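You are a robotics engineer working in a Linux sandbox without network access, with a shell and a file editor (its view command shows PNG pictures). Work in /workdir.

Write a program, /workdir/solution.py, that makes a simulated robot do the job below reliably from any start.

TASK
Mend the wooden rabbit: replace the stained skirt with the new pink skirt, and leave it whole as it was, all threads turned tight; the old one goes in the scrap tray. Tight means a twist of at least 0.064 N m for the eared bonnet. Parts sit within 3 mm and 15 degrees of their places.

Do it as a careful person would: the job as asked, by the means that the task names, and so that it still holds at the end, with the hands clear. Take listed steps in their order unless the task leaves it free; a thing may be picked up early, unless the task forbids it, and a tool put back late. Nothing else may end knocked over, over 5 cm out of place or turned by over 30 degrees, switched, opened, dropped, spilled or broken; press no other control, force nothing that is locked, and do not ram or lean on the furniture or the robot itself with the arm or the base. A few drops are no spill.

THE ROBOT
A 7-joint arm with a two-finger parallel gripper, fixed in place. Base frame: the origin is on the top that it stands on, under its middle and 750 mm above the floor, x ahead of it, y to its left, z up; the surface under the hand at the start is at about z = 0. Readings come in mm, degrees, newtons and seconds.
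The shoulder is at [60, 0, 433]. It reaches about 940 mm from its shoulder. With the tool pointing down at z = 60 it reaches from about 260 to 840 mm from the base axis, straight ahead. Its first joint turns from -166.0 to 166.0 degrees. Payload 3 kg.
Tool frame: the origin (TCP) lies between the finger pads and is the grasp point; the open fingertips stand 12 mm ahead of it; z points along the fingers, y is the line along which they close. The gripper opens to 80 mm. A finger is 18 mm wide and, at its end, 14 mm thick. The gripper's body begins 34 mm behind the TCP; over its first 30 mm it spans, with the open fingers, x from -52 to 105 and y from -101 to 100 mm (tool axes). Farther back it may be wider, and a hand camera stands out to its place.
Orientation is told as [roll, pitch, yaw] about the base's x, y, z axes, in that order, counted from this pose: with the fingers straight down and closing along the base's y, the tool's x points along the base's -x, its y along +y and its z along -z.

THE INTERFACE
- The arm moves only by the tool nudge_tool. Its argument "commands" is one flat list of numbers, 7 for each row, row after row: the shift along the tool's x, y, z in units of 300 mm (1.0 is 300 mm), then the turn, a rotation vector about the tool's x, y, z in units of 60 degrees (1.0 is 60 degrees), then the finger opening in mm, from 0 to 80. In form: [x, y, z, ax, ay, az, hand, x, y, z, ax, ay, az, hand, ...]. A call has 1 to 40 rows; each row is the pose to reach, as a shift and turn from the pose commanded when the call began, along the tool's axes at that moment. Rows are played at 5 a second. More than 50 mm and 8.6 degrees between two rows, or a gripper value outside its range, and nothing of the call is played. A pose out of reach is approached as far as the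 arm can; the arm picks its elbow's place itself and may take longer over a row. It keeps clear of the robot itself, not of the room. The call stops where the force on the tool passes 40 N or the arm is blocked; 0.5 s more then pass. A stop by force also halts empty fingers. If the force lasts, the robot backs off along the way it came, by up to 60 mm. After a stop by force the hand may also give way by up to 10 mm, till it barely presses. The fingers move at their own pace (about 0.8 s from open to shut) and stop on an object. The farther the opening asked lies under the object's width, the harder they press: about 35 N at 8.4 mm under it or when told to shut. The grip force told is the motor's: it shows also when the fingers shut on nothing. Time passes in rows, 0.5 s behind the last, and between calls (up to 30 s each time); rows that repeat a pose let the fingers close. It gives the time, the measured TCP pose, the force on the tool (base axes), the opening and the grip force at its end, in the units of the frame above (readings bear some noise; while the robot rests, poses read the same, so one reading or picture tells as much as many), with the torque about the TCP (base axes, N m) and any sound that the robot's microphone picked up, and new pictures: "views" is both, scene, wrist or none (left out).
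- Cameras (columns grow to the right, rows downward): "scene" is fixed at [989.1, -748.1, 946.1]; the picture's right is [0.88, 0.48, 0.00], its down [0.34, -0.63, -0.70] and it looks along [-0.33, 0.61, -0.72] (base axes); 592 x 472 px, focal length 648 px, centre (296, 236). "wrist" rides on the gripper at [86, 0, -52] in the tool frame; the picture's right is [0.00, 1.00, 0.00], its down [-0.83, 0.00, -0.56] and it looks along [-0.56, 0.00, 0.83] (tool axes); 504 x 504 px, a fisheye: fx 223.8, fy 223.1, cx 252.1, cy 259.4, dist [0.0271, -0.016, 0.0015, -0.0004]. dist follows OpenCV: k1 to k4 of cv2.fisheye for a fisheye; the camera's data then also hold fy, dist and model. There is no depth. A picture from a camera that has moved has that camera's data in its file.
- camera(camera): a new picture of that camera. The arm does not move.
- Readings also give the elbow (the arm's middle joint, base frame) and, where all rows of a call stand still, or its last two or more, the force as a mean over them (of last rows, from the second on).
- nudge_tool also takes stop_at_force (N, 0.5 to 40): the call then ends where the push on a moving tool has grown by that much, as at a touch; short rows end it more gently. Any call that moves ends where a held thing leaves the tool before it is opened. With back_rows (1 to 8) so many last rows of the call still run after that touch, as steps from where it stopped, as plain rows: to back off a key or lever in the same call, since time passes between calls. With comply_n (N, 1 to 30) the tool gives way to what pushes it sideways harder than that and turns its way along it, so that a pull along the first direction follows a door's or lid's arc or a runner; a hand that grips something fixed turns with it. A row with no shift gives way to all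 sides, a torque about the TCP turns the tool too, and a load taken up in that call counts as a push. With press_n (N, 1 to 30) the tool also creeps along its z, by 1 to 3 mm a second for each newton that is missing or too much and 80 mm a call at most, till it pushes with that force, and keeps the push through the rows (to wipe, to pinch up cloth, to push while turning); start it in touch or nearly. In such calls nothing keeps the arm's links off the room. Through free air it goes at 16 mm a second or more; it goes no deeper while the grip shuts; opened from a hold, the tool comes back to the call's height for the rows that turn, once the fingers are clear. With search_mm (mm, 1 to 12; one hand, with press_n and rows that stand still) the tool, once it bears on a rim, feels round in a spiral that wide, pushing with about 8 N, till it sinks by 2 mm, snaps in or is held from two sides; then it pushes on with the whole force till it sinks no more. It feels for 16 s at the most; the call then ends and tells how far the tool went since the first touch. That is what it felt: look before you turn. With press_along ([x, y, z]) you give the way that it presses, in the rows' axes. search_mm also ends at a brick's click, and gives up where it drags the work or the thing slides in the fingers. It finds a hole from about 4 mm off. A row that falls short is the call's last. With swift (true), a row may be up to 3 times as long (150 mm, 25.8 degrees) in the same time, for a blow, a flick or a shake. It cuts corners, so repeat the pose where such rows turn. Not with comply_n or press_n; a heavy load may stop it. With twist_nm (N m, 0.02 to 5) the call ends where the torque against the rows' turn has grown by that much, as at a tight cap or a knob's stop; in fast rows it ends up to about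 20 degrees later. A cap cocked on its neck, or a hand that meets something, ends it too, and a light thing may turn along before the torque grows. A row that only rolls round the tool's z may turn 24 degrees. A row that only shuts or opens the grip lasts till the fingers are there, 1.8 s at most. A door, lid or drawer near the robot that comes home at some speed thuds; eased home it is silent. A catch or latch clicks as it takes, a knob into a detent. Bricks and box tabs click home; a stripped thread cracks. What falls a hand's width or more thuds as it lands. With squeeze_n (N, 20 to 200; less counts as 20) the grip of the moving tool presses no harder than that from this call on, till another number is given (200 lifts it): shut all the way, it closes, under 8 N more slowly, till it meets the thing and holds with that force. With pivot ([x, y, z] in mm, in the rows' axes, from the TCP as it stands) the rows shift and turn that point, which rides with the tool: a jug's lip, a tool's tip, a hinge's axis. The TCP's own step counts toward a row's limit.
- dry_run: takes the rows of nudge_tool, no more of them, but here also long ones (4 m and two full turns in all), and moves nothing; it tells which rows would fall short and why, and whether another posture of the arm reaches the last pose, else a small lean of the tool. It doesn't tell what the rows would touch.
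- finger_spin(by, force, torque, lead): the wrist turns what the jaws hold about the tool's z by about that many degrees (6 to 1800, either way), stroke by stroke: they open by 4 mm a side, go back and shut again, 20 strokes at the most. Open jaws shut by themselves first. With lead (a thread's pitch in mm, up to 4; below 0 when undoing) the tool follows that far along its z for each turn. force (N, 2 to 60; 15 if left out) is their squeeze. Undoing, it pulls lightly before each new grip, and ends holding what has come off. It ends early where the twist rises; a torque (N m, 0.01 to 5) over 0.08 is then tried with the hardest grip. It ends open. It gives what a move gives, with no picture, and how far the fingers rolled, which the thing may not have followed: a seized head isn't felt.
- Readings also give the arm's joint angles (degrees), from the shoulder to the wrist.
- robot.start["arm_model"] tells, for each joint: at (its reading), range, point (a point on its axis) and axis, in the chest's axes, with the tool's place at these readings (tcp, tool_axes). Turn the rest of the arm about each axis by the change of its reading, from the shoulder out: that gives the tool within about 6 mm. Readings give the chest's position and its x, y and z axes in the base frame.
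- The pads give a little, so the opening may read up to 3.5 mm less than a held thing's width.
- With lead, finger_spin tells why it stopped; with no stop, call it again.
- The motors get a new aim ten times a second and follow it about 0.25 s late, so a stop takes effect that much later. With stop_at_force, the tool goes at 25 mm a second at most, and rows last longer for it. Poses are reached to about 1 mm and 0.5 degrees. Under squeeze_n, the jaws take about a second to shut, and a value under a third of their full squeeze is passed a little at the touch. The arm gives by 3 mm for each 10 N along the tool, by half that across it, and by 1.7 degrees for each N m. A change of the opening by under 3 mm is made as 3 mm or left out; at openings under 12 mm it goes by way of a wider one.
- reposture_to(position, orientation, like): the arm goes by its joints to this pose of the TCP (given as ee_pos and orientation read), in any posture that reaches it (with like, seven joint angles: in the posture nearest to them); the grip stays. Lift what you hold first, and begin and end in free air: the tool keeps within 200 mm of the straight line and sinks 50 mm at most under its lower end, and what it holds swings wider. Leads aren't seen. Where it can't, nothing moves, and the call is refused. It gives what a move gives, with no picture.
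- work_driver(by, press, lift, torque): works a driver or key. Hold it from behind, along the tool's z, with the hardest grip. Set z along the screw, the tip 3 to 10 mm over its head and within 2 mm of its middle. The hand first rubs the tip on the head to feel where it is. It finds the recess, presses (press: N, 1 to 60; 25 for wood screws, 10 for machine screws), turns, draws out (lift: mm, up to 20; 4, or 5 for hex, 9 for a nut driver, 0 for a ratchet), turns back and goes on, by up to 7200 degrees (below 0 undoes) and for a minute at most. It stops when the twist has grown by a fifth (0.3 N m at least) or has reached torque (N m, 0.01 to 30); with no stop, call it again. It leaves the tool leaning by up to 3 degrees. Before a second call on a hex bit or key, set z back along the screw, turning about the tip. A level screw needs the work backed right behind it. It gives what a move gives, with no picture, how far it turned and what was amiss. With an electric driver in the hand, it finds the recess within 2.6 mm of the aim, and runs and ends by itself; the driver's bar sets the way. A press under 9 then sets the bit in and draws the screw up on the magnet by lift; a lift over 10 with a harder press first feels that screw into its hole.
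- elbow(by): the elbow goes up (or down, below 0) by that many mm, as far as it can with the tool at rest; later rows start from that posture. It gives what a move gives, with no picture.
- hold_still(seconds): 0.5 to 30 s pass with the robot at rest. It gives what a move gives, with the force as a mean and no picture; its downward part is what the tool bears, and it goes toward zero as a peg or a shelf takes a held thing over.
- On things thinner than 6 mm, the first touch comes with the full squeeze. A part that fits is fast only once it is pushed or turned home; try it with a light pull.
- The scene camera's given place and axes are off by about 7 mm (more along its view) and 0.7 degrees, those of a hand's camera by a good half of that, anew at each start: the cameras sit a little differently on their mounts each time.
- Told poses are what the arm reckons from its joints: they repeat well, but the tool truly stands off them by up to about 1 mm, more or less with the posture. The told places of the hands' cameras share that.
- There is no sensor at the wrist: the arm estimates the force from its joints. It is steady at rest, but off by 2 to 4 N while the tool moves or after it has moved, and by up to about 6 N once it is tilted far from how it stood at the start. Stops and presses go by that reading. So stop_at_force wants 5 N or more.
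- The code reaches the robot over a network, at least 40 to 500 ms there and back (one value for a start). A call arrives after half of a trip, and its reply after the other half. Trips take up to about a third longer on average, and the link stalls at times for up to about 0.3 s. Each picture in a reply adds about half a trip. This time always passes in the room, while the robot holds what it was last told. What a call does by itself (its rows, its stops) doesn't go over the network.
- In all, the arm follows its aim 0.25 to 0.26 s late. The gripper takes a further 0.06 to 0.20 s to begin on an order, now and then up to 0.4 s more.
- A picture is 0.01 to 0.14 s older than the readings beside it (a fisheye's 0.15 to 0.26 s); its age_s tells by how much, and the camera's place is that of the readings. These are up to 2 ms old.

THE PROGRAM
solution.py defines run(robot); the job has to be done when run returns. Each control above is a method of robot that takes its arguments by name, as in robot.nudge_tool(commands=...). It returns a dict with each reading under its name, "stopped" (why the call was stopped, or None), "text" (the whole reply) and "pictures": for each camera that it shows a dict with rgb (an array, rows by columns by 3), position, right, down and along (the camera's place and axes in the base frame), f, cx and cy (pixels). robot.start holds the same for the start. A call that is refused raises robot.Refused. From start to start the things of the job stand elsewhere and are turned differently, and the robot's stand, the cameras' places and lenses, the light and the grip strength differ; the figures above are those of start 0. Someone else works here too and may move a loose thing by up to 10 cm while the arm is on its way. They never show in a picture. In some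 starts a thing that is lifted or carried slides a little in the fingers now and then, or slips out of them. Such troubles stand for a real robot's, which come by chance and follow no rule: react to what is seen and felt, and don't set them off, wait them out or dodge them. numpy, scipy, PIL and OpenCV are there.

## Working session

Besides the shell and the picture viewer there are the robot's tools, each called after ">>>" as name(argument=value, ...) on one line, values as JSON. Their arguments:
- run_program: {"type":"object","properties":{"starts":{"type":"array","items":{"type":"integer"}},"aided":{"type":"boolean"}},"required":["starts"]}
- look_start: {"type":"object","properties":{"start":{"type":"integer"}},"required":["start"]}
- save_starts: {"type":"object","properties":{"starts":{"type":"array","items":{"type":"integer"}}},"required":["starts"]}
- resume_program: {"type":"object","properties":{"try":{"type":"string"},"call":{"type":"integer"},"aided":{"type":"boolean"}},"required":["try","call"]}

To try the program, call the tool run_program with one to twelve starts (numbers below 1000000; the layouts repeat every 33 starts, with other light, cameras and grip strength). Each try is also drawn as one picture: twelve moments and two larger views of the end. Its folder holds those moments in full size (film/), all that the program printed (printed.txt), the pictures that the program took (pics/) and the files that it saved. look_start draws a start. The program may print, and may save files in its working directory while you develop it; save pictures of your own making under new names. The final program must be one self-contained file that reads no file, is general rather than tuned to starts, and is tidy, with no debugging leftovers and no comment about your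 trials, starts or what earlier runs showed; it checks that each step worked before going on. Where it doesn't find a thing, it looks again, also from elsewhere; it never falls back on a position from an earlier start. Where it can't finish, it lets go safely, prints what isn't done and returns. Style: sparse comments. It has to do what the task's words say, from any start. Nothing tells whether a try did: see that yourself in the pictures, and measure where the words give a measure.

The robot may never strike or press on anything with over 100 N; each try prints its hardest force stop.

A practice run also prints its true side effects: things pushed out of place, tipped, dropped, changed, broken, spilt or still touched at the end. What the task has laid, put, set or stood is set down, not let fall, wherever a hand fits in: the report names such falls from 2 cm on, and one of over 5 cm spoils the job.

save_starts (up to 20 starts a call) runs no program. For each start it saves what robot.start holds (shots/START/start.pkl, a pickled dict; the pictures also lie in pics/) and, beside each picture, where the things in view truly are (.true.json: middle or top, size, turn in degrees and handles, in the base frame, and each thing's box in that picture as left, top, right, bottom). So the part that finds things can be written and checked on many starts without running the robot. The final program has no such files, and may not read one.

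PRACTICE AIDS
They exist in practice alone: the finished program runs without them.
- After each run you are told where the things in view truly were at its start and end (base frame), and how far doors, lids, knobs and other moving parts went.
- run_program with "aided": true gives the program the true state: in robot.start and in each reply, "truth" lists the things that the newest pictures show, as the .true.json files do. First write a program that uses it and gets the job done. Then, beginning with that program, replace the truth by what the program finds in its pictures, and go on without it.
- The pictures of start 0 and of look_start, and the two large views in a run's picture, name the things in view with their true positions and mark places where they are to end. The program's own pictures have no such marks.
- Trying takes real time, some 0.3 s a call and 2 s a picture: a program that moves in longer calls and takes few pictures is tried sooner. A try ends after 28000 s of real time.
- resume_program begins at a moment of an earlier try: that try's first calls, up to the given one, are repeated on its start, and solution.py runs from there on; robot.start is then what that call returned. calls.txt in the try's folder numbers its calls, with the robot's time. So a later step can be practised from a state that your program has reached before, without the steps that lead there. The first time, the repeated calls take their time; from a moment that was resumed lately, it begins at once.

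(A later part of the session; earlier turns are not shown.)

```bash
cd /workdir; cat src/00_head* src/10_kin* src/12_shapes* src/15_view*
```

```text
"""Mend the wooden rabbit: take it apart, swap the stained skirt for the pink one, rebuild it."""
import copy
from contextlib import suppress
from dataclasses import dataclass, replace
from itertools import product

import cv2
import numpy as np
from scipy import ndimage
from scipy.spatial.transform import Rotation

UP = np.array([0.0, 0.0, 1.0])
DOWN = np.diag([-1.0, 1.0, -1.0])
CAMERA = np.array([86.0, 0, -52])
CAMERA_AXES = np.array([[0, 1, 0], [-0.828, 0, -0.561], [-0.561, 0, 0.828]])
# The robot's own stand: a slab (middle, half sizes) on a round foot, and a mast (place, radius).
SLAB, FOOT, MAST = (np.array([-30, 45, 85]), np.array([171, 176, 16])), 125, (np.array([-170, 172]), 45)


class Trouble(Exception):
    """A step that did not work out."""


def unit(v):
    return v / np.maximum(np.linalg.norm(v, axis=-1, keepdims=True), 1e-9)


def wrap(angle, period=360):
    return (angle + period / 2) % period - period / 2


def ray(heading):
    h = np.radians(heading)
    return np.stack([np.cos(h), np.sin(h), 0 * h], -1)


def bearing(v):
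    return np.degrees(np.arctan2(v[1], v[0]))


def at(p, z):
    return np.array([p[0], p[1], z], float)


def turn(rotvec):
    return Rotation.from_rotvec(rotvec, degrees=True).as_matrix()


def rotvec(R):
    return Rotation.from_matrix(R).as_rotvec(degrees=True)


def aim(heading, dip):
    """Tool axes for fingers that point along a heading, dip degrees below level, camera on top."""
    u, d = ray(heading), np.radians(dip)
    z = u * np.cos(d) - UP * np.sin(d)
    x = u * np.sin(d) + UP * np.cos(d)
    return np.stack([x, np.cross(z, x), z], -1)


# ---------------------------------------------------------------- the arm's shape and reach

# Spheres (joints before it, x, y, z, radius) with the arm straight up, from the shoulder.
LINK_SPHERES = np.array([
    (0, -30, 0, -270, 122), (0, 0, 0, -170, 70), (1, 0, -30, -80, 65), (1, 0, -65, 0, 65),
    (2, 0, 65, 0, 65), (2, 0, 25, 90, 65), (2, 0, 0, 170, 62), (3, 20, 15, 240, 62),
    (3, 82, 55, 316, 58), (4, 82, -55, 316, 58), (4, 20, -15, 390, 60), (5, 0, 0, 470, 60),
    (5, 0, 40, 530, 50), (5, 0, 75, 590, 38), (5, 0, 80, 640, 42), (5, 0, 80, 700, 52),
    (6, 0, 0, 700, 54), (6, -45, 0, 700, 52), (6, -88, 0, 660, 50), (6, -88, 0, 715, 50),
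    (7, -88, 0, 775, 47)], float)
PALM_SPHERES = np.array(
    [(x, y, z, r) for y in np.linspace(-82, 82, 7) for x, z, r in ((0, -54, 24), (-5, -88, 27))]
    + [(-41, 0, -57, 17), (-41, 0, -76, 17), (93, 0, -63, 21), (60, 0, -82, 12),
       (-14, -66, -116, 24), (14, -66, -116, 24)], float)


def hand_spheres(opening):
    half = opening / 2
    fingers = [(0, s * (half + y), z, r) for s in (-1, 1) for y, z, r in ((7, 3, 11), (9, -11, 12), (15, -25, 13))]
    return np.vstack([PALM_SPHERES, fingers])


class Kinematics:
    """Works on many postures at once; angles in degrees."""

    def __init__(self, start):
        model = start["arm_model"]
        axes, origin = np.array(start["chest axes"]).T, np.array(start["chest position"])
        self.limits = np.array(model["range"])
        self.points = np.array(model["point"]) @ axes.T + origin
        self.axes = unit(np.array(model["axis"]) @ axes.T)
        self.tcp, self.tool = axes @ model["tcp"] + origin, axes @ np.array(model["tool_axes"]).T
        tcp, tool, points, axes = self.forward(-np.array([model["at"]]))
        self.tcp, self.tool, self.points, self.axes = tcp[0], tool[0], points[0], axes[0]
        self.shoulder = self.points[1]

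    def frames(self, q):
        R, t = [np.tile(np.eye(3), (len(q), 1, 1))], [np.zeros((len(q), 3))]
        for axis, point, angle in zip(self.axes, self.points, np.radians(q).T):
            K = np.cross(np.eye(3), axis)
            Q = np.eye(3) + np.sin(angle)[:, None, None] * K + (1 - np.cos(angle))[:, None, None] * (K @ K)
            R.append(R[-1] @ Q)
            t.append(t[-1] + (R[-2] - R[-1]) @ point)
        return np.stack(R, 1), np.stack(t, 1)

    def forward(self, q):
        R, t = self.frames(q)
        points = np.einsum("njab,jb->nja", R[:, :7], self.points) + t[:, :7]
        axes = np.einsum("njab,jb->nja", R[:, :7], self.axes)
        return R[:, 7] @ self.tcp + t[:, 7], R[:, 7] @ self.tool, points, axes

    def margin(self, q):
        return np.minimum(q - self.limits[:, 0], self.limits[:, 1] - q).min(-1)

    def inverse(self, p, R, q, steps=12, settle=0):
        """Postures near q that reach the poses; the first `settle` steps also seek the middle of the ranges."""
        q = np.array(q, float)
        low, high = self.limits.T
        for i in range(settle + steps + 1):
            tcp, tool, points, axes = self.forward(q)
            miss = np.hstack([(p - tcp) / 300, np.radians(rotvec(R @ tool.transpose(0, 2, 1)))])
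            if i == settle + steps:
                return q, np.linalg.norm(miss, axis=1) < 0.004
            J = np.concatenate([np.cross(axes, tcp[:, None] - points) / 300, axes], 2)
            Jt = J.transpose(0, 2, 1)
            away = 1.2 * (np.exp((low - q) / 4) - np.exp((q - high) / 4)) * (i < settle + steps - 3)
            if i < settle:
                away = 0.6 * (np.exp((low - q) / 18) - np.exp((q - high) / 18))
                away[:, 2] -= q[:, 2] / 900
            rest = miss[..., None] - Jt @ away[..., None]
            step = (J @ np.linalg.solve(Jt @ J + 5e-4 * np.eye(6), rest))[..., 0] + away
            step *= np.minimum(1, 0.4 / np.maximum(np.abs(step).max(1, keepdims=True), 1e-9))
            q += np.degrees(step)
            if i < settle / 2:
                q[:, 6] = wrap(q[:, 6] - self.limits[6].mean()) + self.limits[6].mean()
                q[:, :6] = np.clip(q[:, :6], low[:6], high[:6])
            else:
                q = np.clip(q, low, high)

    def seeds(self, p):
        """A few first guesses for each place: elbow above, swung to either side, and wrist flipped."""
        shapes = np.array([(0, 30, 0, 120, 0, 45, 0), (-25, 50, 15, 110, 90, 70, 25), (25, 50, -15, 110, -90, 70, -25),
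                           (-60, 50, 50, 150, 60, 100, -60), (60, 50, -50, 150, -60, 100, -30),
                           (-45, 15, 55, 150, 150, -20, -45), (45, 15, -55, 150, -150, -20, -45)], float)
        q = np.tile(shapes, (len(p), 1, 1))
        q[..., 0] += bearing((p - self.shoulder).T)[:, None]
        return np.clip(q, *self.limits.T)

    def spheres(self, q, opening):
        R, t = self.frames(q)
        link = LINK_SPHERES[:, 0].astype(int)
        hand = hand_spheres(opening)
        links = np.einsum("nsab,sb->nsa", R[:, link], LINK_SPHERES[:, 1:4] + self.shoulder) + t[:, link]
        hands = (hand[:, :3] @ self.tool.T + self.tcp) @ R[:, 7].transpose(0, 2, 1) + t[:, 7, None]
        return np.concatenate([links, hands], 1), np.r_[LINK_SPHERES[:, 4], hand[:, 3]]

    @staticmethod
    def self_gap(centres, radii):
        gaps = np.linalg.norm(centres[:, :7, None] - centres[:, None, 13:], axis=-1)
        return (gaps - radii[:7, None] - radii[13:]).min((1, 2))


# ---------------------------------------------------------------- the things of the job

TABLE, GREEN, GREY, WHITE, PINK, BLUE, YELLOW, STAINED, BEIGE, SLATE, PURPLE, DARK, STEEL = range(13)
# Logarithms of red to green, of blue to green, and of the brightness to the table's.
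TONES = {TABLE: (0.26, -0.37, 0), GREEN: (-0.39, -0.44, -0.45), GREY: (0.05, -0.04, 0), WHITE: (0.02, -0.05, 0.4),
         PINK: (0.39, 0.1, 0), BLUE: (-0.42, 0.3, -0.1), YELLOW: (0.1, -0.44, 0), STAINED: (0.19, -0.06, -0.2),
         BEIGE: (0.07, -0.16, 0), SLATE: (-0.04, 0.02, -0.35)}


def drum(colour, low, high, foot, top=None):
    flare = 0 if top is None else top - foot
    return colour, low * UP, np.diag([1.0, 1, high - low]), (foot ** 2, 2 * foot * flare, flare ** 2), (0, 1)


def blob(colour, centre, radii, spin=(0, 0, 0), span=(-1, 1)):
    return colour, np.array(centre, float), turn(spin) * radii, (1, 0, -1), span


def pair(colour, centre, radii, spin=(0, 0, 0)):
    return [blob(colour, np.multiply(centre, (1, s, 1)), radii, np.multiply(spin, (s, 1, s))) for s in (1, -1)]


def slat(centre, radii, spin):
    return SLATE, np.array(centre, float), turn(spin) * radii, (1, 0, 0), (-1, 1)


def bore(height):
    return drum(DARK, -0.05, height + 0.05, 3.4)


def skirt(cloth, lining):
    return [drum(cloth, 0.1, 14, 28), drum(cloth, 14, 38.3, 28, 20.1), drum(lining, 0, 1, 27), drum(lining, 38.3, 50, 17.4), bore(50)]


# Solids in each thing's own axes: x to its front, z up from the middle of its foot.
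SHAPES = {
    "stand": [drum(GREEN, 0, 9.2, 52), drum(GREY, 9, 22, 18.6), *pair(GREY, (25.5, 11.8, 16.8), (18.2, 8.4, 5)),
              drum(STEEL, 22, 169.3, 3), drum(STEEL, 169.3, 171, 3, 2.2)],
    "stained skirt": skirt(STAINED, BEIGE),
    "pink skirt": skirt(PINK, WHITE),
    "bodice": [drum(BLUE, 0, 26.8, 16, 17.8), drum(BLUE, 26.8, 38, 17.8, 12.6), bore(38),
               *pair(BLUE, (0, 19.6, 28.2), (6.6, 5.9, 7)),
               *pair(GREY, (6, 21.2, 20.2), (4.8, 4.3, 13.5), (0, -31, 0)),
               *pair(GREY, (16.8, 14.9, 11.6), (10.4, 5.3, 3.5), (0, 0, -36))],
    "collar": [drum(WHITE, 0, 10, 21.2), bore(10)],
    "head": [blob(GREY, (0, 0, 20.45), (22.6, 22.6, 24), span=(-0.852, 0.815)), bore(40),
             blob(WHITE, (17.9, 0, 15.6), (12.5, 11.8, 9.2)), blob(PINK, (29.3, 0, 15), (2.3, 3, 2.5)),
             *pair(DARK, (18.4, 9.4, 27.7), (2.6, 2.6, 2.6))],
    "ball": [blob(GREY, (0, 0, 20), (22.9, 22.9, 22.9))],
    "bonnet": [drum(YELLOW, 0, 3.1, 27), drum(PURPLE, 3.1, 7.9, 15.6), drum(YELLOW, 7.9, 17.4, 14.8),
               drum(YELLOW, 17.4, 21.5, 14.8, 11.9), *pair(GREY, (0, 9.4, 42), (3.6, 6.9, 24.7), (-9, 0, 0)),
               *pair(PINK, (2.1, 9.7, 43.7), (2, 4.3, 18), (-9, 0, 0))],
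    "tray": [slat((0, 0, 2), (2, 50, 59), (0, 90, 0)),
             *(slat((0, y, 11), (12, 2.5, 59), (0, 90, 0)) for y in (-48.5, 48.5)),
             *(slat((x, 0, 11), (2.5, 12, 49), (90, 0, 0)) for x in (-58.5, 58.5))],
}
SIZES = {"stand": (52, 171), "stained skirt": (28, 50), "pink skirt": (28, 50), "bodice": (29, 38),
         "collar": (22, 10), "head": (31, 40), "ball": (31, 40), "bonnet": (27, 66), "tray": (78, 22)}
# How far each part leans when it lies on its side.
LYING = {"stained skirt": (90, 107), "pink skirt": (90, 107), "bodice": (35, 65, 90, 115, 145), "collar": (90,),
         "head": (90,), "bonnet": (113,)}
ROUND = ("stained skirt", "pink skirt", "collar")


def surface(shape):
    rings = [(ray(np.arange(0, 360, 20)) * np.sqrt(max(a + b * z + c * z * z, 0)) + z * UP) @ axes.T + centre
             for _, centre, axes, (a, b, c), span in shape for z in np.linspace(*span, 7)]
    return np.vstack(rings)


SURFACES = {name: surface(shape) for name, shape in SHAPES.items()}


class Thing:
    def __init__(self, name, p, facing=0):
        self.name, self.shape = name, SHAPES[name]
        self.radius, self.height = SIZES[name]
        self.colours = list(dict.fromkeys(solid[0] for solid in self.shape))[:1 + ("skirt" in name)]
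        self.reach = np.hypot(self.radius, self.height / 2) + 1
        self.p, self.R = np.array(p, float), turn(facing * UP)

    @property
    def middle(self):
        return self.p + self.R[:, 2] * self.height / 2

    @property
    def facing(self):
        return bearing(self.R[:, 0])

    @property
    def tilt(self):
        return float(np.degrees(np.arccos(np.clip(self.R[2, 2], -1, 1))))

    def cage(self):
        ring = ray(np.arange(0, 360, 30)) * self.radius
        return np.vstack([ring, ring + self.height * UP]) @ self.R.T + self.p

    def footprint(self, points):
        """How far beside the thing the points lie."""
        x, y, _ = np.moveaxis((points - self.middle) @ turn(self.facing * UP), -1, 0)
        return np.maximum(np.abs(x) - 60, np.abs(y) - 50) if self.name == "tray" else np.hypot(x, y) - self.radius

    def distance(self, points):
        x, y, z = np.moveaxis((points - self.p) @ self.R, -1, 0)
        if self.name == "tray":
            return np.hypot(np.abs(np.maximum(np.abs(x) - 58.5, np.abs(y) - 48.5)), np.maximum(z - 20.5, 0)) - 1.5
        bulk = [(52, 10), (42, 22), (3, 171)] if self.name == "stand" else [(self.radius, self.height)]
        return np.min([np.hypot(np.maximum(np.hypot(x, y) - radius, 0), np.maximum(np.maximum(z - height, -z), 0))
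                       for radius, height in bulk], 0)

    def shift(self, by, spin=np.eye(3), pivot=0):
        self.p, self.R = spin @ (self.p - pivot) + pivot + by, spin @ self.R
        return self

    def copy(self):
        return copy.copy(self)

    def resting(self, place, R):
        """A copy with the axes R, its middle over the place and its lowest point at the place's height."""
        thing = self.copy()
        thing.p, thing.R = place - at(R[:, 2] * self.height / 2, (SURFACES[self.name] @ R[2]).min()), R
        return thing


# ---------------------------------------------------------------- pictures

def colour_cast(picture):
    """The tint of the bright, nearly grey pixels."""
    pixels = cv2.resize(picture["rgb"], None, fx=0.25, fy=0.25, interpolation=cv2.INTER_AREA).reshape(-1, 3)
    pixels = pixels[(pixels.max(1) < 245) & (pixels.min(1) > 20)].astype(float)
    tints, tint = np.log(pixels / pixels[:, 1:2]), np.zeros(3)
    for width in (0.2, 0.15, 0.1, 0.07, 0.05):
        weights = np.exp(-((tints - tint) ** 2).sum(1) / width ** 2 / 2) * pixels[:, 1] ** 3
        tint = weights @ tints / weights.sum()
    return np.exp(tint)


class View:
    """A picture with its camera. A mount corrects the camera's place and turn, in its own axes."""

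    def __init__(self, picture, cast, mount=np.zeros(6), opening=80):
        self.picture, self.opening, self.dist = picture, opening, picture.get("dist")
        self.centre = np.array([picture["cx"], picture["cy"]])
        self.focal = np.array([picture["f"], picture.get("fy", picture["f"])])
        self.rgb = (picture["rgb"] / cast).astype(np.float32)
        red, green, blue = np.moveaxis(cv2.GaussianBlur(self.rgb, (0, 0), 0.7) + 8, -1, 0)
        self.tone = np.log(np.dstack([red / green, blue / green, (red + green + blue) / 3]))
        wood = np.linalg.norm(self.tone[..., :2] - TONES[TABLE][:2], axis=-1) < 0.08
        light = np.median(self.tone[wood, 2]) if wood.sum() > 2000 else np.log(115)
        self.tone[..., 2] -= light
        self.contrast = self.rgb @ np.float32([[0.8, 0.5, 0.25], [-0.8, 0.5, 0.25], [0, -1, 0.25]]) * float(115 / np.exp(light))
        self.likenesses = {}
        self.remount(mount)

    def remount(self, mount):
        axes = Rotation.from_matrix([self.picture[key] for key in ("right", "down", "along")]).as_matrix()
        self.origin, self.axes = self.picture["position"] + mount[:3] @ axes, turn(mount[3:]) @ axes
        self.open = np.ones(self.rgb.shape[:2], np.float32)
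        if self.dist is not None:
            pixels = np.dstack(np.indices(self.open.shape)[::-1])
            x, y, z = np.moveaxis(self.rays(pixels) @ axes.T @ CAMERA_AXES, -1, 0)
            lens = CAMERA + mount[:3] @ CAMERA_AXES
            depth = (8 - lens[0]) / np.minimum(x, -1e-3)
            ahead, aside = lens[2] + z * depth, np.abs(lens[1] + y * depth) - self.opening / 2
            finger = (ahead < 16) & (aside > -7) & (aside < 20 - np.minimum(ahead, 0))
            self.open *= ~finger & (ahead > -27) & (np.linalg.norm(pixels - self.centre, axis=-1) < 243)

    def stretch(self, angle):
        return np.polyval([*self.dist[::-1], 1], angle ** 2)

    def project(self, points, mount=None):
        d = (points - self.origin) @ self.axes.T
        if mount is not None:
            d = (d - mount[:3]) @ turn(mount[3:]).T
        if self.dist is None:
            return d[..., :2] / np.maximum(d[..., 2:], 1e-3) * self.focal + self.centre
        side = np.hypot(d[..., :1], d[..., 1:2]) + 1e-9
        angle = np.minimum(np.arctan2(side, d[..., 2:]), 1.5)
        return d[..., :2] * (angle * self.stretch(angle) / side) * self.focal + self.centre

    def rays(self, pixels):
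        xy = (pixels - self.centre) / self.focal
        if self.dist is None:
            return unit(np.concatenate([xy, np.ones_like(xy[..., :1])], -1)) @ self.axes
        bent = angle = np.linalg.norm(xy, axis=-1, keepdims=True)
        for _ in range(3):
            angle = bent / self.stretch(angle)
        return np.concatenate([unit(xy) * np.sin(angle), np.cos(angle)], -1) @ self.axes

    def likeness(self, colour):
        if colour not in self.likenesses:
            spread = 0.045 + 0.13 * np.abs(TONES[colour][:2]), 0.8 if colour in (TABLE, SLATE) else 0.35
            off = (self.tone - np.float32(TONES[colour])) / np.hstack(spread).astype(np.float32)
            self.likenesses[colour] = np.exp(-(off ** 2).sum(-1) / 2)
        return self.likenesses[colour]

    def sample(self, image, points):
        """The image's values at the points, and whether the points are in sight."""
        pixels = self.project(points)
        seen = lookup(self.open, pixels)
        return lookup(image, pixels), seen > 0.99


def lookup(image, pixels, method=cv2.INTER_LINEAR):
    return cv2.remap(image, pixels.astype(np.float32), None, method)
```

```bash
cd /workdir; cat src/20_arm* src/30_room* src/40_plan*
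```

```text
# ---------------------------------------------------------------- moving the arm

CARRY = 10  # mm a row: a part is carried slowly


class Slip(Trouble):
    """The held part has left the fingers."""


class Bump(Trouble):
    """The arm has run into something."""


class OutOfReach(Trouble):
    """The arm has stopped short of a pose."""


class Arm:
    """Keeps the commanded pose (p, R) apart from the measured one (tcp, tool).

    An opening under `least` means that the held part is gone."""

    def __init__(self, robot):
        self.robot, self.kin = robot, Kinematics(robot.start)
        self.opening, self.least, self.mount = 80, -1, np.zeros(6)
        self.cast = colour_cast(robot.start["pictures"]["wrist"])
        self.read(robot.start)
        self.sync()

    @property
    def loaded(self):
        return self.least > 0

    def read(self, reply):
        self.reply, self.width = reply, reply["width"]
        self.q, self.tcp = np.array(reply["joint angles"]), np.array(reply["ee_pos"], float)
        self.tool = Rotation.from_euler("xyz", reply["orientation"], degrees=True).as_matrix() @ DOWN

    def sync(self):
        self.p, self.R = self.tcp, self.tool

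    def rows(self, poses):
        rows = [[*self.R.T @ (p - self.p) / 300, *rotvec(self.R.T @ R) / 60, self.opening] for p, R in poses]
        return np.ravel(rows).tolist()

    def follow(self, poses, **options):
        """Plays the poses; tells whether a touch ended them."""
        for i in range(0, len(poses), 40):
            chunk = poses[i:i + 40]
            self.read(self.robot.nudge_tool(commands=self.rows(chunk), **options))
            try:
                self.check()
            except Trouble as trouble:
                self.sync()
                if "stop_at_force" in options and isinstance(trouble, Bump):
                    return True
                raise
            self.p, self.R = chunk[-1]
        return False

    def line(self, p, R, step):
        shift, spin = p - self.p, rotvec(R @ self.R.T)
        count = int(np.ceil(max(np.linalg.norm(shift) / step, np.linalg.norm(spin) / 7, 1)))
        return [(self.p + shift * i / count, turn(spin * i / count) @ self.R) for i in range(1, count + 1)]

    def move(self, p, R=None, step=None, **options):
        return self.follow(self.line(p, self.R if R is None else R, step or (CARRY if self.loaded else 30)), **options)

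    def feel(self, p, R=None, step=5, force=6, **options):
        """A guarded move; tells whether it met something."""
        return self.move(p, R, step, stop_at_force=force, **options)

    def reach(self, p, R=None, force=7, **options):
        """A guarded move that has to get there. The force reading is noisy, so a stop counts only if it repeats."""
        for attempt in range(5):
            before = self.tcp
            if not self.feel(p, R, force=force, **options):
                return
            if attempt and np.linalg.norm(self.tcp - before) < 1.5:
                break
        raise Trouble("something is in the hand's way")

    def lower(self, p, slack=4):
        """Goes down until something bears, which should be no more than `slack` over p."""
        if self.p[2] > p[2] + slack + 2:
            self.reach(p + (slack + 2) * UP)
        for _ in range(6):
            before = self.tcp[2]
            if not self.feel(p - 20 * UP, step=1.5, force=5):
                raise Trouble("the part found nothing to stand on")
            if self.tcp[2] < p[2] + 2 or before - self.tcp[2] < 0.5:
                break
        if self.tcp[2] > p[2] + slack:
            raise Trouble("the part would not go down")

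    def settle(self):
        """Takes out what the arm lags behind its command."""
        p, R = self.p, self.R
        self.move(2 * p - self.tcp, R @ self.tool.T @ R)
        self.p, self.R = p, R

    def wiggle(self, p):
        """Rubs in small circles round p."""
        self.follow([(p + 1.2 * ray(heading), self.R) for heading in range(0, 540, 36)] + [(p, self.R)])

    def roll(self, angle, press=0, pitch=0, rate=8):
        """Turns about the upright, rising as on a thread and held down by `press` meanwhile."""
        angles = np.linspace(0, angle, int(np.ceil(abs(angle) / rate)) + 1)
        poses = [(self.p + pitch * a / 360 * UP, turn(a * UP) @ self.R) for a in angles]
        self.follow([(p - press * UP, R) for p, R in poses] + poses[-1:])

    def fingers(self, opening, squeeze=200):
        self.opening = opening
        self.follow([(self.p, self.R)], squeeze_n=squeeze)

    def glide(self, q):
        """Takes the tool slowly along the way that it would go to the posture."""
        p, R = self.kin.forward(np.linspace(self.q, q, 41))[:2]
        rows = (np.linalg.norm(np.diff(p, axis=0), axis=1).sum() / CARRY
                + np.linalg.norm(rotvec(R[1:] @ R[:-1].swapaxes(1, 2)), axis=1).sum() / 5)
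        picks = np.linspace(40, 0, min(int(rows) + 1, 40), endpoint=False).astype(int)[::-1]
        self.read(self.robot.nudge_tool(commands=self.rows(zip(p[picks], R[picks]))))
        self.sync()
        with suppress(OutOfReach):
            self.check()

    def reposture(self, q, longest=70):
        """Goes to a posture by the joints, in steps short enough to keep to the straight way between them."""
        longest = min(longest, 25) if self.loaded else longest
        begin, count = self.q, int((np.abs(q - self.q) / (1, 1, 1, 1, 1, 1, 2.5)).max() // longest) + 1
        for i in range(1, count + 1):
            like = begin + (q - begin) * i / count
            p, R = (value[0] for value in self.kin.forward(like[None])[:2])
            orientation = Rotation.from_matrix(R @ DOWN).as_euler("xyz", degrees=True)
            try:
                if self.loaded:
                    self.glide(like)
                self.read(self.robot.reposture_to(position=p.tolist(), orientation=orientation.tolist(), like=like.tolist()))
            except self.robot.Refused:
                if longest < 20:
                    raise
                return self.reposture(q, longest / 2)
            self.sync()
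            self.check()

    def check(self):
        stopped = self.reply["stopped"]
        if "held thing" in (stopped or "") or self.width < self.least:
            raise Slip("the part slipped in the fingers")
        if stopped:
            raise Bump(stopped)
        if "out of reach" in self.reply["text"]:
            raise OutOfReach("a pose was out of reach")

    def wait(self, seconds=0.5):
        self.read(self.robot.hold_still(seconds=seconds))

    def look(self):
        self.wait()
        self.check()
        return View(self.robot.camera(camera="wrist")["pictures"]["wrist"], self.cast, self.mount, self.width)


# ---------------------------------------------------------------- what stands about

CELL, LAYER, CLUTTER, CEILING = 5, 4, 285, 480


def plain_ground(view):
    """Masks of the bare table, and of the table and the floor: large even areas, wooden or dark."""
    light = view.tone[..., 2]
    grain = cv2.GaussianBlur((light - cv2.GaussianBlur(light, (0, 0), 2)) ** 2, (0, 0), 1.2)
    wood = np.linalg.norm(cv2.blur(view.tone[..., :2], (3, 3)) - TONES[TABLE][:2], axis=-1) < 0.14
    masks = []
    for kind, least in ((wood, 300), (~wood & (light < -0.3), 4000)):
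        areas, _ = ndimage.label(ndimage.binary_opening(kind & (grain < 0.03 ** 2) & (view.open > 0), iterations=2))
        large = (areas > 0) & (np.bincount(areas.ravel())[areas] > least)
        masks.append(ndimage.binary_dilation(large, iterations=2))
    return np.float32(masks[0]), np.float32(masks[0] | masks[1])


def stereo_heights(views, grid):
    """For each pixel of each view, the height at which the other views agree with it; huge if at none."""
    size, window = (2 * len(grid),) * 2, (9, 9)
    pixels = np.dstack(np.indices(views[0].open.shape)[::-1])[1::3, 1::3]
    slopes = [rays[..., :2] / np.maximum(-rays[..., 2:], 0.05) for rays in (view.rays(pixels) for view in views)]
    bests, heights = (np.full((len(views), *pixels.shape[:2]), value, np.float32) for value in (0.5, 1000))
    for z in range(0, CLUTTER, 5):
        maps = [cv2.resize(view.project(grid + z * UP), size) for view in views]
        seen = [cv2.blur(lookup(view.open, m), window) > 0.99 for view, m in zip(views, maps)]
        detail = [lookup(view.tone[..., 2], m) for view, m in zip(views, maps)]
        detail = [d - cv2.blur(d, window) for d in detail]
        detail = [d * s / np.sqrt(cv2.blur(d * d, window) + 0.02 ** 2) for d, s in zip(detail, seen)]
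        for view, mine, slope, best, height in zip(views, detail, slopes, bests, heights):
            agree = np.sort([cv2.blur(mine * other, window) for other in detail if other is not mine], 0)[-2:].mean(0)
            places = view.origin[:2] + slope * (view.origin[2] - z) - grid[0, 0, :2]
            score = cv2.blur(lookup(agree, places[..., ::-1] * 2 / CELL + 0.5), (3, 3))
            height[score > best] = z
            best[:] = np.maximum(best, score)
    heights = ndimage.grey_opening(ndimage.median_filter(heights, (1, 3, 3)), (1, 5, 5))
    return [cv2.resize(h, views[0].open.shape, interpolation=cv2.INTER_NEAREST) for h in heights]


class Room:
    """A height map round the rabbit. What has not been seen counts as tall clutter."""

    def __init__(self, centre, lens):
        self.grid, self.lens = square(500, CELL) + at(centre, 0), lens
        self.set(np.full(self.grid.shape[:2], CLUTTER), np.zeros(self.grid.shape[:2], bool))

    def chart(self, views, things):
        """Lowers the map wherever the views see through to something farther; the things are left out."""
        levels = np.arange(10, CLUTTER, 10)
        under = np.min([thing.footprint(self.grid) for thing in things], 0) < 14
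        slab = (np.abs(self.grid - SLAB[0]) < SLAB[1] + 15)[..., :2].all(-1)
        votes, sights = np.zeros((2, len(levels), *under.shape))
        wood = under.copy()
        for view, surface in zip(views, stereo_heights(views, self.grid)):
            table, ground = plain_ground(view)
            wood |= view.sample(table, self.grid)[0] > 0.5
            for i, z in enumerate(levels):
                pixels = view.project(self.grid + z * UP)
                seen = lookup(view.open, pixels) > 0.99
                sights[i] += seen
                votes[i] += seen * (2 * lookup(ground, pixels) + (lookup(surface, pixels, cv2.INTER_NEAREST) < z))
        heights, standing = np.zeros(under.shape), np.ones_like(under)
        for z, solid, sure in zip(levels, (votes < 1.9) & ~under & ~slab, sights >= 3):
            standing = ndimage.binary_opening(solid & ndimage.binary_dilation(standing), np.ones((2, 2)))
            standing = ndimage.binary_dilation(standing, iterations=4, mask=solid & sure)
            heights[standing] = z + 5
        self.set(heights, wood & (heights == 0) & ~slab)

    def set(self, heights, bare):
        """`inland` tells how far a place lies inside the bare part of the table, `brink` how far from the table's edge."""
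        self.brink = ndimage.distance_transform_edt(bare | (heights > 0)) * CELL
        self.inland = (ndimage.distance_transform_edt(bare) - ndimage.distance_transform_edt(~bare)) * CELL
        heights[[0, -1]] = heights[:, [0, -1]] = CLUTTER
        self.heights, self.spaces = heights, np.full((*heights.shape, CEILING // LAYER), np.inf, np.float32)
        for level in range(15, CLUTTER + 1, 10):
            beside = cv2.distanceTransform(np.uint8(heights <= level - 5), cv2.DIST_L2, 5)[..., None] * CELL
            over = np.maximum(np.arange(LAYER / 2, CEILING, LAYER, dtype=np.float32) - level, 0)
            np.minimum(self.spaces, np.sqrt(beside ** 2 + over ** 2), out=self.spaces)

    def cells(self, points):
        index = np.rint((points[..., :2] - self.grid[0, 0, :2]) / CELL).astype(int)
        return tuple(np.moveaxis(np.clip(index, 0, len(self.grid) - 1), -1, 0))

    def gaps(self, centres, radii, things):
        """How far each sphere stays from everything but the table itself. The map is rough, so a gap to it counts less."""
        layers = np.clip(centres[..., 2], 0, CEILING - 1).astype(int) // LAYER
        gaps = [0.6 * self.spaces[(*self.cells(centres), layers)] + 0.4 * radii,
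                np.linalg.norm(np.maximum(np.abs(centres - SLAB[0]) - SLAB[1], 0), axis=-1),
                np.hypot(np.linalg.norm(centres[..., :2], axis=-1) - FOOT, np.maximum(centres[..., 2] - SLAB[0][2], 0)),
                np.linalg.norm(centres[..., :2] - MAST[0], axis=-1) - MAST[1],
                np.linalg.norm(centres - self.lens, axis=-1) - 70]
        return np.min(gaps + [thing.distance(centres) for thing in things], 0) - radii


# ---------------------------------------------------------------- choosing postures

@dataclass
class Way:
    """Poses for the hand to follow from free air, with the arm's postures along them."""
    choice: object
    cost: float
    p: np.ndarray
    R: np.ndarray
    q: np.ndarray = None


def tightness(gap):
    return 8 * np.exp(-np.maximum(gap, 0) / 10)


def between(values, count=3):
    """The values along axis 1 with further ones in between."""
    steps = np.arange((values.shape[1] - 1) * count + 1) / count
    return np.einsum("ij,nj...->ni...", np.maximum(1 - np.abs(steps[:, None] - np.arange(values.shape[1])), 0), values)


class Planner:
    def __init__(self, arm, room):
        self.arm, self.kin, self.room, self.failed = arm, arm.kin, room, []

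    def shunned(self, q):
        """The cost of postures like those of a way that has failed."""
        return sum(9 * np.exp(-np.abs(q - old)[..., :6].max((-1, -2)) / 20) for old in self.failed if old.shape == q.shape[-2:])

    def clearance(self, q, things, opening=80, handled=()):
        """How far the arm stays from the room, the things and itself. The hand may be near `handled` things."""
        centres, radii = self.kin.spheres(q, opening)
        links, hand = slice(4, len(LINK_SPHERES)), slice(len(LINK_SPHERES), None)
        arm = self.room.gaps(centres[:, links], radii[links], [*things, *handled])
        return np.min([np.minimum(arm, centres[:, links, 2] - radii[links]).min(1) - 5,
                       self.room.gaps(centres[:, hand], radii[hand], things).min(1),
                       self.kin.self_gap(centres, radii) - 8], 0)

    def rank(self, ways, things, opening=80, handled=(), load=0, limit=50, least=2):
        """Gives the ways postures and sorts them by room and reach; drops those that can't be gone."""
        if not ways:
            return []
        costs, p, R = (np.array([getattr(way, key) for way in ways], float) for key in ("cost", "p", "R"))
        hand = np.vstack([hand_spheres(opening), (0, 0, 0, load)])
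        wrists = np.linalg.norm(p - 215 * R[..., 2] - self.kin.shoulder, axis=-1)
        strain = np.exp((wrists.max(1) - 690) / 30) + np.exp((280 - wrists.min(1)) / 50)
        picks = np.argsort(costs + strain)[:25 * limit]
        gaps = self.room.gaps(between(p[picks, :, None] + hand[:, :3] @ R[picks].swapaxes(-1, -2)), hand[:, 3], things)
        gaps = gaps.min((1, 2))
        order = np.argsort((costs + strain)[picks] + tightness(gaps) + 1e6 * (gaps <= least))[:min(limit, (gaps > least).sum())]
        if not len(order):
            return []
        count, mid, picks = p.shape[1], p.shape[1] // 2, picks[order]
        seeds = np.concatenate([self.kin.seeds(p[picks, mid]), np.tile(self.arm.q, (len(picks), 1, 1))], 1)
        picks, gaps = np.repeat(picks, seeds.shape[1]), np.repeat(gaps[order], seeds.shape[1])
        q = np.zeros((len(picks), count, 7))
        q[:, mid], good = self.kin.inverse(p[picks, mid], R[picks, mid], seeds.reshape(-1, 7), settle=22)
        for i in [*range(mid + 1, count), *range(mid - 1, -1, -1), None]:
            picks, gaps, q = picks[good], gaps[good], q[good]
            if not len(picks):
                return []
            if i is not None:
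                q[:, i], good = self.kin.inverse(p[picks, i], R[picks, i], q[:, i - np.sign(i - mid)])
        gaps = np.minimum(gaps, self.clearance(q.reshape(-1, 7), things, opening, handled).reshape(-1, count).min(1))
        margins = self.kin.margin(q).min(1)
        costs = (costs[picks] + tightness(gaps) + 8 * np.exp(-margins / 7) + np.abs(q[:, 0] - self.arm.q)[:, :6].max(1) / 120
                 + np.abs(np.diff(q[..., :6], axis=1)).max(-1, initial=0).sum(1) / 150 + self.shunned(q))
        return [replace(ways[picks[i]], cost=costs[i], p=p[picks[i]], R=R[picks[i]], q=q[i])
                for i in np.argsort(costs) if gaps[i] > least and margins[i] > 3]

    def sweep(self, way):
        """Spheres (x, y, z, radius) that the arm fills near the table on this way."""
        centres, radii = self.kin.spheres(between(way.q[None])[0], 76)
        spheres = np.dstack([centres, np.broadcast_to(radii, centres.shape[:2])]).reshape(-1, 4)
        return spheres[spheres[:, 2] - spheres[:, 3] < 110]

    def route(self, goal, things, load, inland):
        """Postures that lead clear of everything to the goal, or None.

        A load reaches that far round the TCP; it is kept about `inland` mm inside the bare table."""
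        begin = self.arm.q

        def room_at(q):
            """The gap to everything, the tool's height, and how far it is inside the bare table."""
            tcp = self.kin.forward(q)[0]
            gap = np.minimum(self.clearance(q, things), self.room.gaps(tcp, load, things))
            return np.stack([gap, tcp[:, 2], self.room.inland[self.room.cells(tcp)]], -1)

        def length(a, b):
            return np.linalg.norm(a - b, axis=-1)

        def clear(a, b):
            q = np.linspace(a, b, 27, axis=-2)[..., 1:-1, :].reshape(-1, 7)
            gap = np.min(at_ends[:, :1] - 1 + 0.25 * length(q, ends[:, None]), 0)
            room = room_at(q)
            return ((room[:, 0] >= np.minimum(gap, 20)) & (room[:, 1:] >= wanted).all(1)).reshape(-1, 25).all(1)

        ends = np.array([begin, goal])
        at_ends = room_at(ends)
        wanted = np.minimum((95, inland), at_ends[:, 1:].min(0) - 10)
        if clear(begin, goal)[0]:
            return [goal]
        spread = np.linspace(8, 45, 300)[:, None] * np.random.default_rng(0).normal(size=(3, 300, 7))
        vias = np.vstack([(begin + goal) / 2 + spread[0], begin + spread[1] / 2, goal + spread[2] / 2])
        vias = np.clip(vias, self.kin.limits[:, 0] + 8, self.kin.limits[:, 1] - 8)
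        vias = vias[(room_at(vias) >= (35, 105, wanted[1])).all(1)]
        vias = vias[np.argsort(length(begin, vias) + length(vias, goal))[:250]]
        if not len(vias):
            return None
        outward, inward = clear(begin, vias), clear(vias, goal)
        if (outward & inward).any():
            return [vias[outward & inward][0], goal]
        first, second = (vias[i] for i in np.nonzero(outward[:, None] & inward))
        picks = np.argsort(length(begin, first) + 2 * length(first, second) + length(second, goal))[:250]
        picks = picks[clear(first[picks], second[picks])] if len(picks) else picks
        return [first[picks[0]], second[picks[0]], goal] if len(picks) else None
```

```bash
cd /workdir; cat src/50_ways* src/60_bench*
```

```text
# ---------------------------------------------------------------- grips and ways

ROD, ABOVE, HOVER, TRAY_FLOOR, BAND_OPENING, BODICE_DEPTH = 171, 217, 150, 4, 60, 34
ORDER = ("pink skirt", "bodice", "collar", "head", "bonnet")
ANY_SIDE = range(0, 360, 6)


@dataclass
class Handling:
    """How a part is handled on the rod: `dips` gives the TCP's height over its foot for each dip of the fingers."""
    seat: float
    width: float
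    opening: float
    sides: list
    dips: dict
    skew_cost: float
    waist: float
    safe_tilt: float


def about(*angles):
    return [side + angle for side in (0, 180) for angle in angles]


PARTS = {
    "stained skirt": Handling(22, 54.7, 76, ANY_SIDE, {20: 21}, 0, waist=21, safe_tilt=38),
    "pink skirt": Handling(22, 54.7, 76, ANY_SIDE, {33: 21}, 0, waist=21, safe_tilt=38),
    "bodice": Handling(72, 49.5, 72, about(-10, 0, 10, 75, 90, 105), {40: 28}, 3, waist=27, safe_tilt=24),
    "collar": Handling(110, 43, 66, ANY_SIDE, {45: 15.5}, 0, waist=5, safe_tilt=40),
    "head": Handling(120, 44, 70, about(-30, -15, 0, 15, 30), dict.fromkeys((45, 60, 75, 90), 21.5), 0.7, waist=21, safe_tilt=14),
    "bonnet": Handling(161, 6, 50, about(90), {90: 39}, 0, waist=15, safe_tilt=42)}


@dataclass(eq=False)
class Grip:
    """The tool's place and axes in a part's own axes."""
    p: np.ndarray
    R: np.ndarray
    cost: float = 0

    @staticmethod
    def of(part, p, R):
        return Grip((p - part.p) @ part.R, part.R.T @ R)

    def on(self, part):
        return part.p + part.R @ self.p, part.R @ self.R


def rod_grips(name):
    """The grips for a part on the rod. The head is best held from above, with its face toward the camera."""
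    part = PARTS[name]
    for side, (dip, height) in product(part.sides, part.dips.items()):
        blind = name == "head" and abs(wrap(side)) > 90
        skew = min(part.skew_cost * (wrap(side, 180) / 20) ** 2, 3)
        yield Grip(height * UP, aim(side, dip), skew + (max(part.dips) - dip) / 15 + 3 * blind)


GRIPS = {name: list(rod_grips(name)) for name in PARTS}


def ahead(R):
    return np.cross(UP, R[:, 1])


def lowest(dip):
    """The TCP's height at which the hand meets the table."""
    return np.interp(dip, (20, 30, 34, 38, 60, 90, 116, 120), (34.4, 23.9, 19.3, 15.5, 15.1, 13, 16, 22))


def landing(part, grip, dips=range(21, 121, 2)):
    """The held part's most nearly upright pose on the table, with its cost, among the hand's dips."""
    options = []
    for dip in dips:
        pose = part.resting(np.zeros(3), aim(0, dip) @ grip.R.T)
        drop = max(lowest(dip) - grip.on(pose)[0][2], 0)
        lean = pose.tilt / PARTS[part.name].safe_tilt
        options.append((drop + min(3 * lean ** 2, 7 + lean / 2), pose.shift(drop * UP)))
    return min(options, key=lambda option: option[0])


def free_grips(part, cramped):
    """Grips on a part that lies or stands anyhow, to set it down again as nearly upright as can be.

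    In a cramped place it is taken with the fingertips, or with the hand rolled."""
    handling, lying = PARTS[part.name], 25 < part.tilt < 155
    headings = bearing(part.R[:, 2]) + np.array(about(-12, 0, 12)) if lying else part.facing + np.array(handling.sides)
    headings = ANY_SIDE if cramped and part.name == "head" else headings
    p = part.p + part.R[:, 2] * (handling.dips[90] if part.name == "bonnet" and not lying else handling.waist)
    extras = [(6, 0), (6, -12), (6, 12)] if cramped else [(-3 * lying, 0)]
    points, grips = SURFACES[part.name] @ part.R.T + part.p, []
    for heading, dip, (back, roll) in product(headings, (33, 45, 55, 65, 78, 90, 100, 110, 117), extras):
        R = aim(heading, dip) @ turn(roll * UP)
        back = max(back, (lowest(dip) + abs(roll) / 1.5 + points[:, 2].min() + 1 - p[2]) / -R[2, 2],
                   -32 - ((points - p) @ R[:, 2]).min())
        if back < 16:
            grips.append(Grip.of(part, p - back * R[:, 2], R))
            grips[-1].cost = (landing(part, grips[-1], range(21, 121, 4))[0] + (max(back, 0) / 8) ** 2
                              + 5 * abs(R[:, 1] @ part.R[:, 2]))
    return grips


def make_way(choice, cost, poses):
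    return Way(choice, cost, *(np.array(column) for column in zip(*poses)))


def table_way(grip, part, cost=0, slide=0):
    """Straight down to a part's place; with `slide`, down behind it and then level."""
    p, R = grip.on(part)
    back = p - slide * ahead(R)
    poses = [(at(back, HOVER), R), (back + (4 if slide else 55) * UP, R), (p, R)]
    return make_way((grip, part, slide), cost + bool(slide), poses)


def rod_way(name, grip, stand, facing, window=0, cost=0):
    """From a lookout behind the rod, over it, and down to the part's seat.

    For the bonnet the hand goes on to roll a quarter turn to either side of the angle `window`."""
    seat = PARTS[name].seat
    p, R = grip.on(Thing(name, at(stand.p, seat), facing))
    top = at(p, max(ABOVE, p[2] - seat + ROD + 7))
    poses = [(top - (70 if R[2, 2] > -0.9 else 60) * ahead(R), R), (top, R)]
    if name == "bonnet":
        poses += [(p, turn(angle * UP) @ R) for angle in (0, window, window - 90, window, window + 90)]
    elif name == "pink skirt":
        # Steeply held, the camera would meet the rod: the hand swivels flat about the pads on the way down.
        flat = turn(R[:, 1] * (np.degrees(np.arcsin(-R[2, 2])) - 20))
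        pads = at(p, seat + 12.5)
        low = pads + flat @ (p - pads)
        poses += [(at(p, 135), R), (at(low, 95), flat @ R), (low, flat @ R)]
    else:
        poses += [((top + p) / 2, R), (p, R)]
    return make_way((grip, facing, window), cost + grip.cost, poses)


# ---------------------------------------------------------------- where things are, and where they can go

def cheapest(ways):
    return sorted(ways, key=lambda way: way.cost)


class Bench:
    """The rabbit as it stands (`stack`), the things on the table (`loose`) and the part in the hand."""

    def __init__(self, arm, room):
        self.arm, self.room, self.planner = arm, room, Planner(arm, room)
        self.stack, self.loose, self.held, self.grip = [], [], None, None

    @property
    def stand(self):
        return self.stack[0]

    @property
    def things(self):
        return self.stack + self.loose

    def named(self, name):
        return next(thing for thing in [*self.things, self.held] if thing and thing.name == name)

    def besides(self, part):
        return [thing for thing in self.things if thing.name != part.name]

    def scrap_heap(self):
        """The stained skirt where it is to end."""
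        return Thing("stained skirt", at(self.named("tray").p, TRAY_FLOOR))

    def floor(self, p):
        """The point under p on the table, in the tray or on the stand's base."""
        return at(p, TRAY_FLOOR * (self.named("tray").footprint(p) < 0) + 9 * (self.stand.footprint(p) < 0))

    def rod_ways(self, part, grips=None, spins=(0,)):
        """Ways to the part's seat. A round part may be spun from the way it should face."""
        facing = part.facing if part in self.stack else self.stand.facing
        windows = range(-90, 91, 30) if part.name == "bonnet" else (0,)
        ways = [rod_way(part.name, grip, self.stand, facing + spin, window, 6 * (spin and part.name == "collar"))
                for grip in grips or GRIPS[part.name] for spin in spins for window in windows]
        for way in ways:  # a part that slips should not land by the table's edge
            behind = self.stand.p - np.outer((70, 150), ahead(way.R[0]))
            way.cost += 2 * np.exp(-self.room.brink[self.room.cells(behind)] / 50).sum()
        others = [thing for thing in self.loose if thing.name != part.name]
        return self.planner.rank(ways, others, PARTS[part.name].opening, self.stack)

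    def table_ways(self, part, costs, others, opening=None):
        """Ways to a part on the table, for the grips that have a cost."""
        ways = [table_way(grip, part, cost, slide) for grip, cost in costs.items() for slide in (0, 45)]
        return self.planner.rank(ways, others, opening or PARTS[part.name].opening, limit=50 + len(ways) // 30)

    def free_ways(self, part, others):
        ways = []
        for cramped in (False, True):
            if not ways or ways[0].cost > 10:
                ways = cheapest(ways + self.table_ways(part, {grip: grip.cost for grip in free_grips(part, cramped)}, others, 76))
        return ways

    def onward_ways(self, part):
        """For each grip, its ways to the rod."""
        onward = {}
        for way in self.rod_ways(part):
            onward.setdefault(way.choice[0], []).append(way)
        return onward

    def fit_ways(self, part, others, onward):
        """Ways to an upright part with a grip that also takes it onto the rod."""
        if part.tilt > 1 or not onward:
            return []
        if part.name == "pink skirt":
            return self.table_ways(part, dict.fromkeys(GRIPS[part.name], 0), others)
        costs = {grip: ways[0].cost for grip, ways in onward.items()}
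        ways = self.table_ways(part, {**dict.fromkeys(GRIPS[part.name] * (part.name == "collar"), 12), **costs}, others)
        for way in ways:
            way.cost += min((np.abs(rod.q[0] - way.q[0])[:6].max() for rod in onward.get(way.choice[0], ())), default=0) / 120
        return cheapest(ways)

    def drag_ways(self, part, others):
        """Ways to slide an upright skirt, by its band, to a more open place."""
        if "skirt" not in part.name or part.tilt > 1:
            return []
        tools = [aim(side, dip) for side in range(0, 360, 3) for dip in (40, 48, 54, 59, 65, 90, 116)]
        bands = {Grip(48 * UP - 6 * R[:, 2], R): 0 for R in tools}
        reaches, ways = {way.choice[0]: way for way in self.table_ways(part, bands, others, BAND_OPENING)[::-1]}, []
        for heading in range(0, 360, 15):
            track = part.p + np.outer((0, 20, 40, 60), ray(heading))
            gaps, space = self.room.gaps(track + 5 * UP, part.radius, others), self.room.gaps(track + 70 * UP, 0, [self.stand])
            inland = self.room.inland[self.room.cells(track[-1])]
            if gaps.min() > min(gaps[0] - 1, 6) and space[-1] > space[0] + 15 and inland > part.radius:
                for (grip, reach), spin in product(reaches.items(), (-30, -15, 0, 15, 30)):
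                    goal = Thing(part.name, track[-1], part.facing + spin)
                    away = table_way(grip, goal)
                    ways.append(Way((grip, goal, reach.choice[2]), -space[-1] / 10,
                                    np.vstack([reach.p, away.p[::-1]]), np.vstack([reach.R, away.R])))
        return self.planner.rank(ways, others, BAND_OPENING)

    def tray_ways(self, part, grip):
        """Ways to set the part into the tray; the hand may have to be steeper than it holds the part."""
        tray, ways = self.named("tray"), []
        for dip in (45, 55, 70, 90):
            cost, pose = landing(part, grip, [dip])
            for heading in ANY_SIDE if pose.tilt < PARTS[part.name].safe_tilt else ():
                ways.append(table_way(grip, pose.copy().shift(at(tray.p, TRAY_FLOOR), turn(heading * UP)), cost / 2))
        return self.planner.rank(ways, self.besides(part), 64)

    def parking_ways(self, part, grip, reserved=(), booked=()):
        """Ways to bare places where the part is out of the reserved ways and off the booked places, as far as can be."""
        others, pose = [*self.besides(part), self.scrap_heap()], landing(part, grip)[1]
        space = self.room.inland[::3, ::3] - part.radius
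        places = self.room.grid[::3, ::3][space > 12]
        beside = np.min([thing.footprint(places) for thing in [*others, *booked]], 0) - part.radius
        spheres = np.vstack([self.planner.sweep(way) for way in reserved] + [[(0, 0, 999, 0)]])
        level = np.maximum(np.linalg.norm(places[:, None, :2] - spheres[:, :2], axis=-1) - part.radius, 0)
        gap = (np.hypot(level, np.maximum(spheres[:, 2] - part.height, 0)) - spheres[:, 3]).min(1)
        costs = (tightness(gap) + tightness(beside) / 2 + 3 * np.exp(-space[space > 12] / 35)
                 + np.linalg.norm(places - self.stand.p, axis=1) / 200)
        picks = np.argsort(costs + 1e6 * ((gap < 4) | (beside < 8)))[:min(200, ((gap >= 4) & (beside >= 8)).sum())]
        ways = [table_way(grip, pose.copy().shift(places[i], turn(heading * UP)), costs[i])
                for i in picks for heading in range(i % 2 * 15, 360, 30)]
        ways = self.planner.rank(ways, others, PARTS[part.name].opening, load=part.radius, limit=80)
        return ways if ways or not reserved else self.parking_ways(part, grip, reserved[:-1], booked[:-1])

    def laying_ways(self, part, grip):
        """Ways to lay the part on its side so that the next grip can stand it up."""
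        ways, tried = [], []
        for way in self.parking_ways(part, grip):
            pose = way.choice[1]
            lying = part.resting(at(pose.middle, 0), aim(bearing(pose.R[:, 2]), 0))
            if len(tried) < 30 and len(ways) < 9 and all(
                    np.linalg.norm(lying.p - old.p) > 40 or lying.R[:, 2] @ old.R[:, 2] < 0.8 for old in tried):
                tried.append(lying)
                ways += [replace(way, cost=way.cost + then.cost) for then in self.free_ways(lying, self.besides(part))[:1]]
        return cheapest(ways)

    def regrip_ways(self, part, grip):
        """Ways to set the part down where it can be taken with a better grip."""
        pose, ways = landing(part, grip)[1], []
        if pose.tilt > PARTS[part.name].safe_tilt:
            return self.laying_ways(part, grip)
        kept = self.reserve(part)
        for better, rods in list(self.onward_ways(part).items())[:1 if part.name in ROUND else 6]:
            goals = {(*then.choice[1].p, then.choice[1].facing): then for then in self.parking_ways(part, better, *kept)[::-1]}
            for then, spin in product(goals.values(), range(0, 360, 30) if part.name in ROUND else (0,)):
                spin += then.choice[1].facing - stood_up(pose).facing
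                ways.append(table_way(grip, pose.copy().shift(at(then.choice[1].p, 0), turn(spin * UP)), then.cost + rods[0].cost))
        return self.planner.rank(ways, self.besides(part), 76, load=part.radius, limit=80)

    def pink_ways(self):
        """Ways to take the pink skirt from where it stands, once the rod is bare."""
        pink = self.named("pink skirt")
        others = [self.stand, self.scrap_heap(), *(thing for thing in self.loose if thing is not pink)]
        return self.table_ways(pink, dict.fromkeys(GRIPS[pink.name], 0), others) if pink in self.loose else []

    def reserve(self, current):
        """The ways that later steps need, and places booked for the parts that come off after the current one."""
        pink, stained = self.named("pink skirt"), self.named("stained skirt")
        rods = {part: self.rod_ways(part)[:1] for part in dict.fromkeys([*self.stack[1:], current, pink])}
        ways, booked = [way for best in rods.values() for way in best], []
        if stained in self.stack:
            ways += self.tray_ways(stained, GRIPS[stained.name][0])[:1] + self.pink_ways()[:1]
            for part in self.stack[2:] * (current is not pink):
                for rod in rods[part]:
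                    for way in self.parking_ways(part, rod.choice[0], ways, booked)[:1]:
                        ways.append(way)
                        booked.append(way.choice[1])
        return ways, booked


def stood_up(pose, level=0):
    """The part as it stands once it has rocked onto its foot."""
    axis = pose.R[:, 2]
    upright = Thing(pose.name, at(pose.p, level))
    upright.R = turn(unit(np.cross(axis, UP)) * pose.tilt) @ pose.R
    return upright
```

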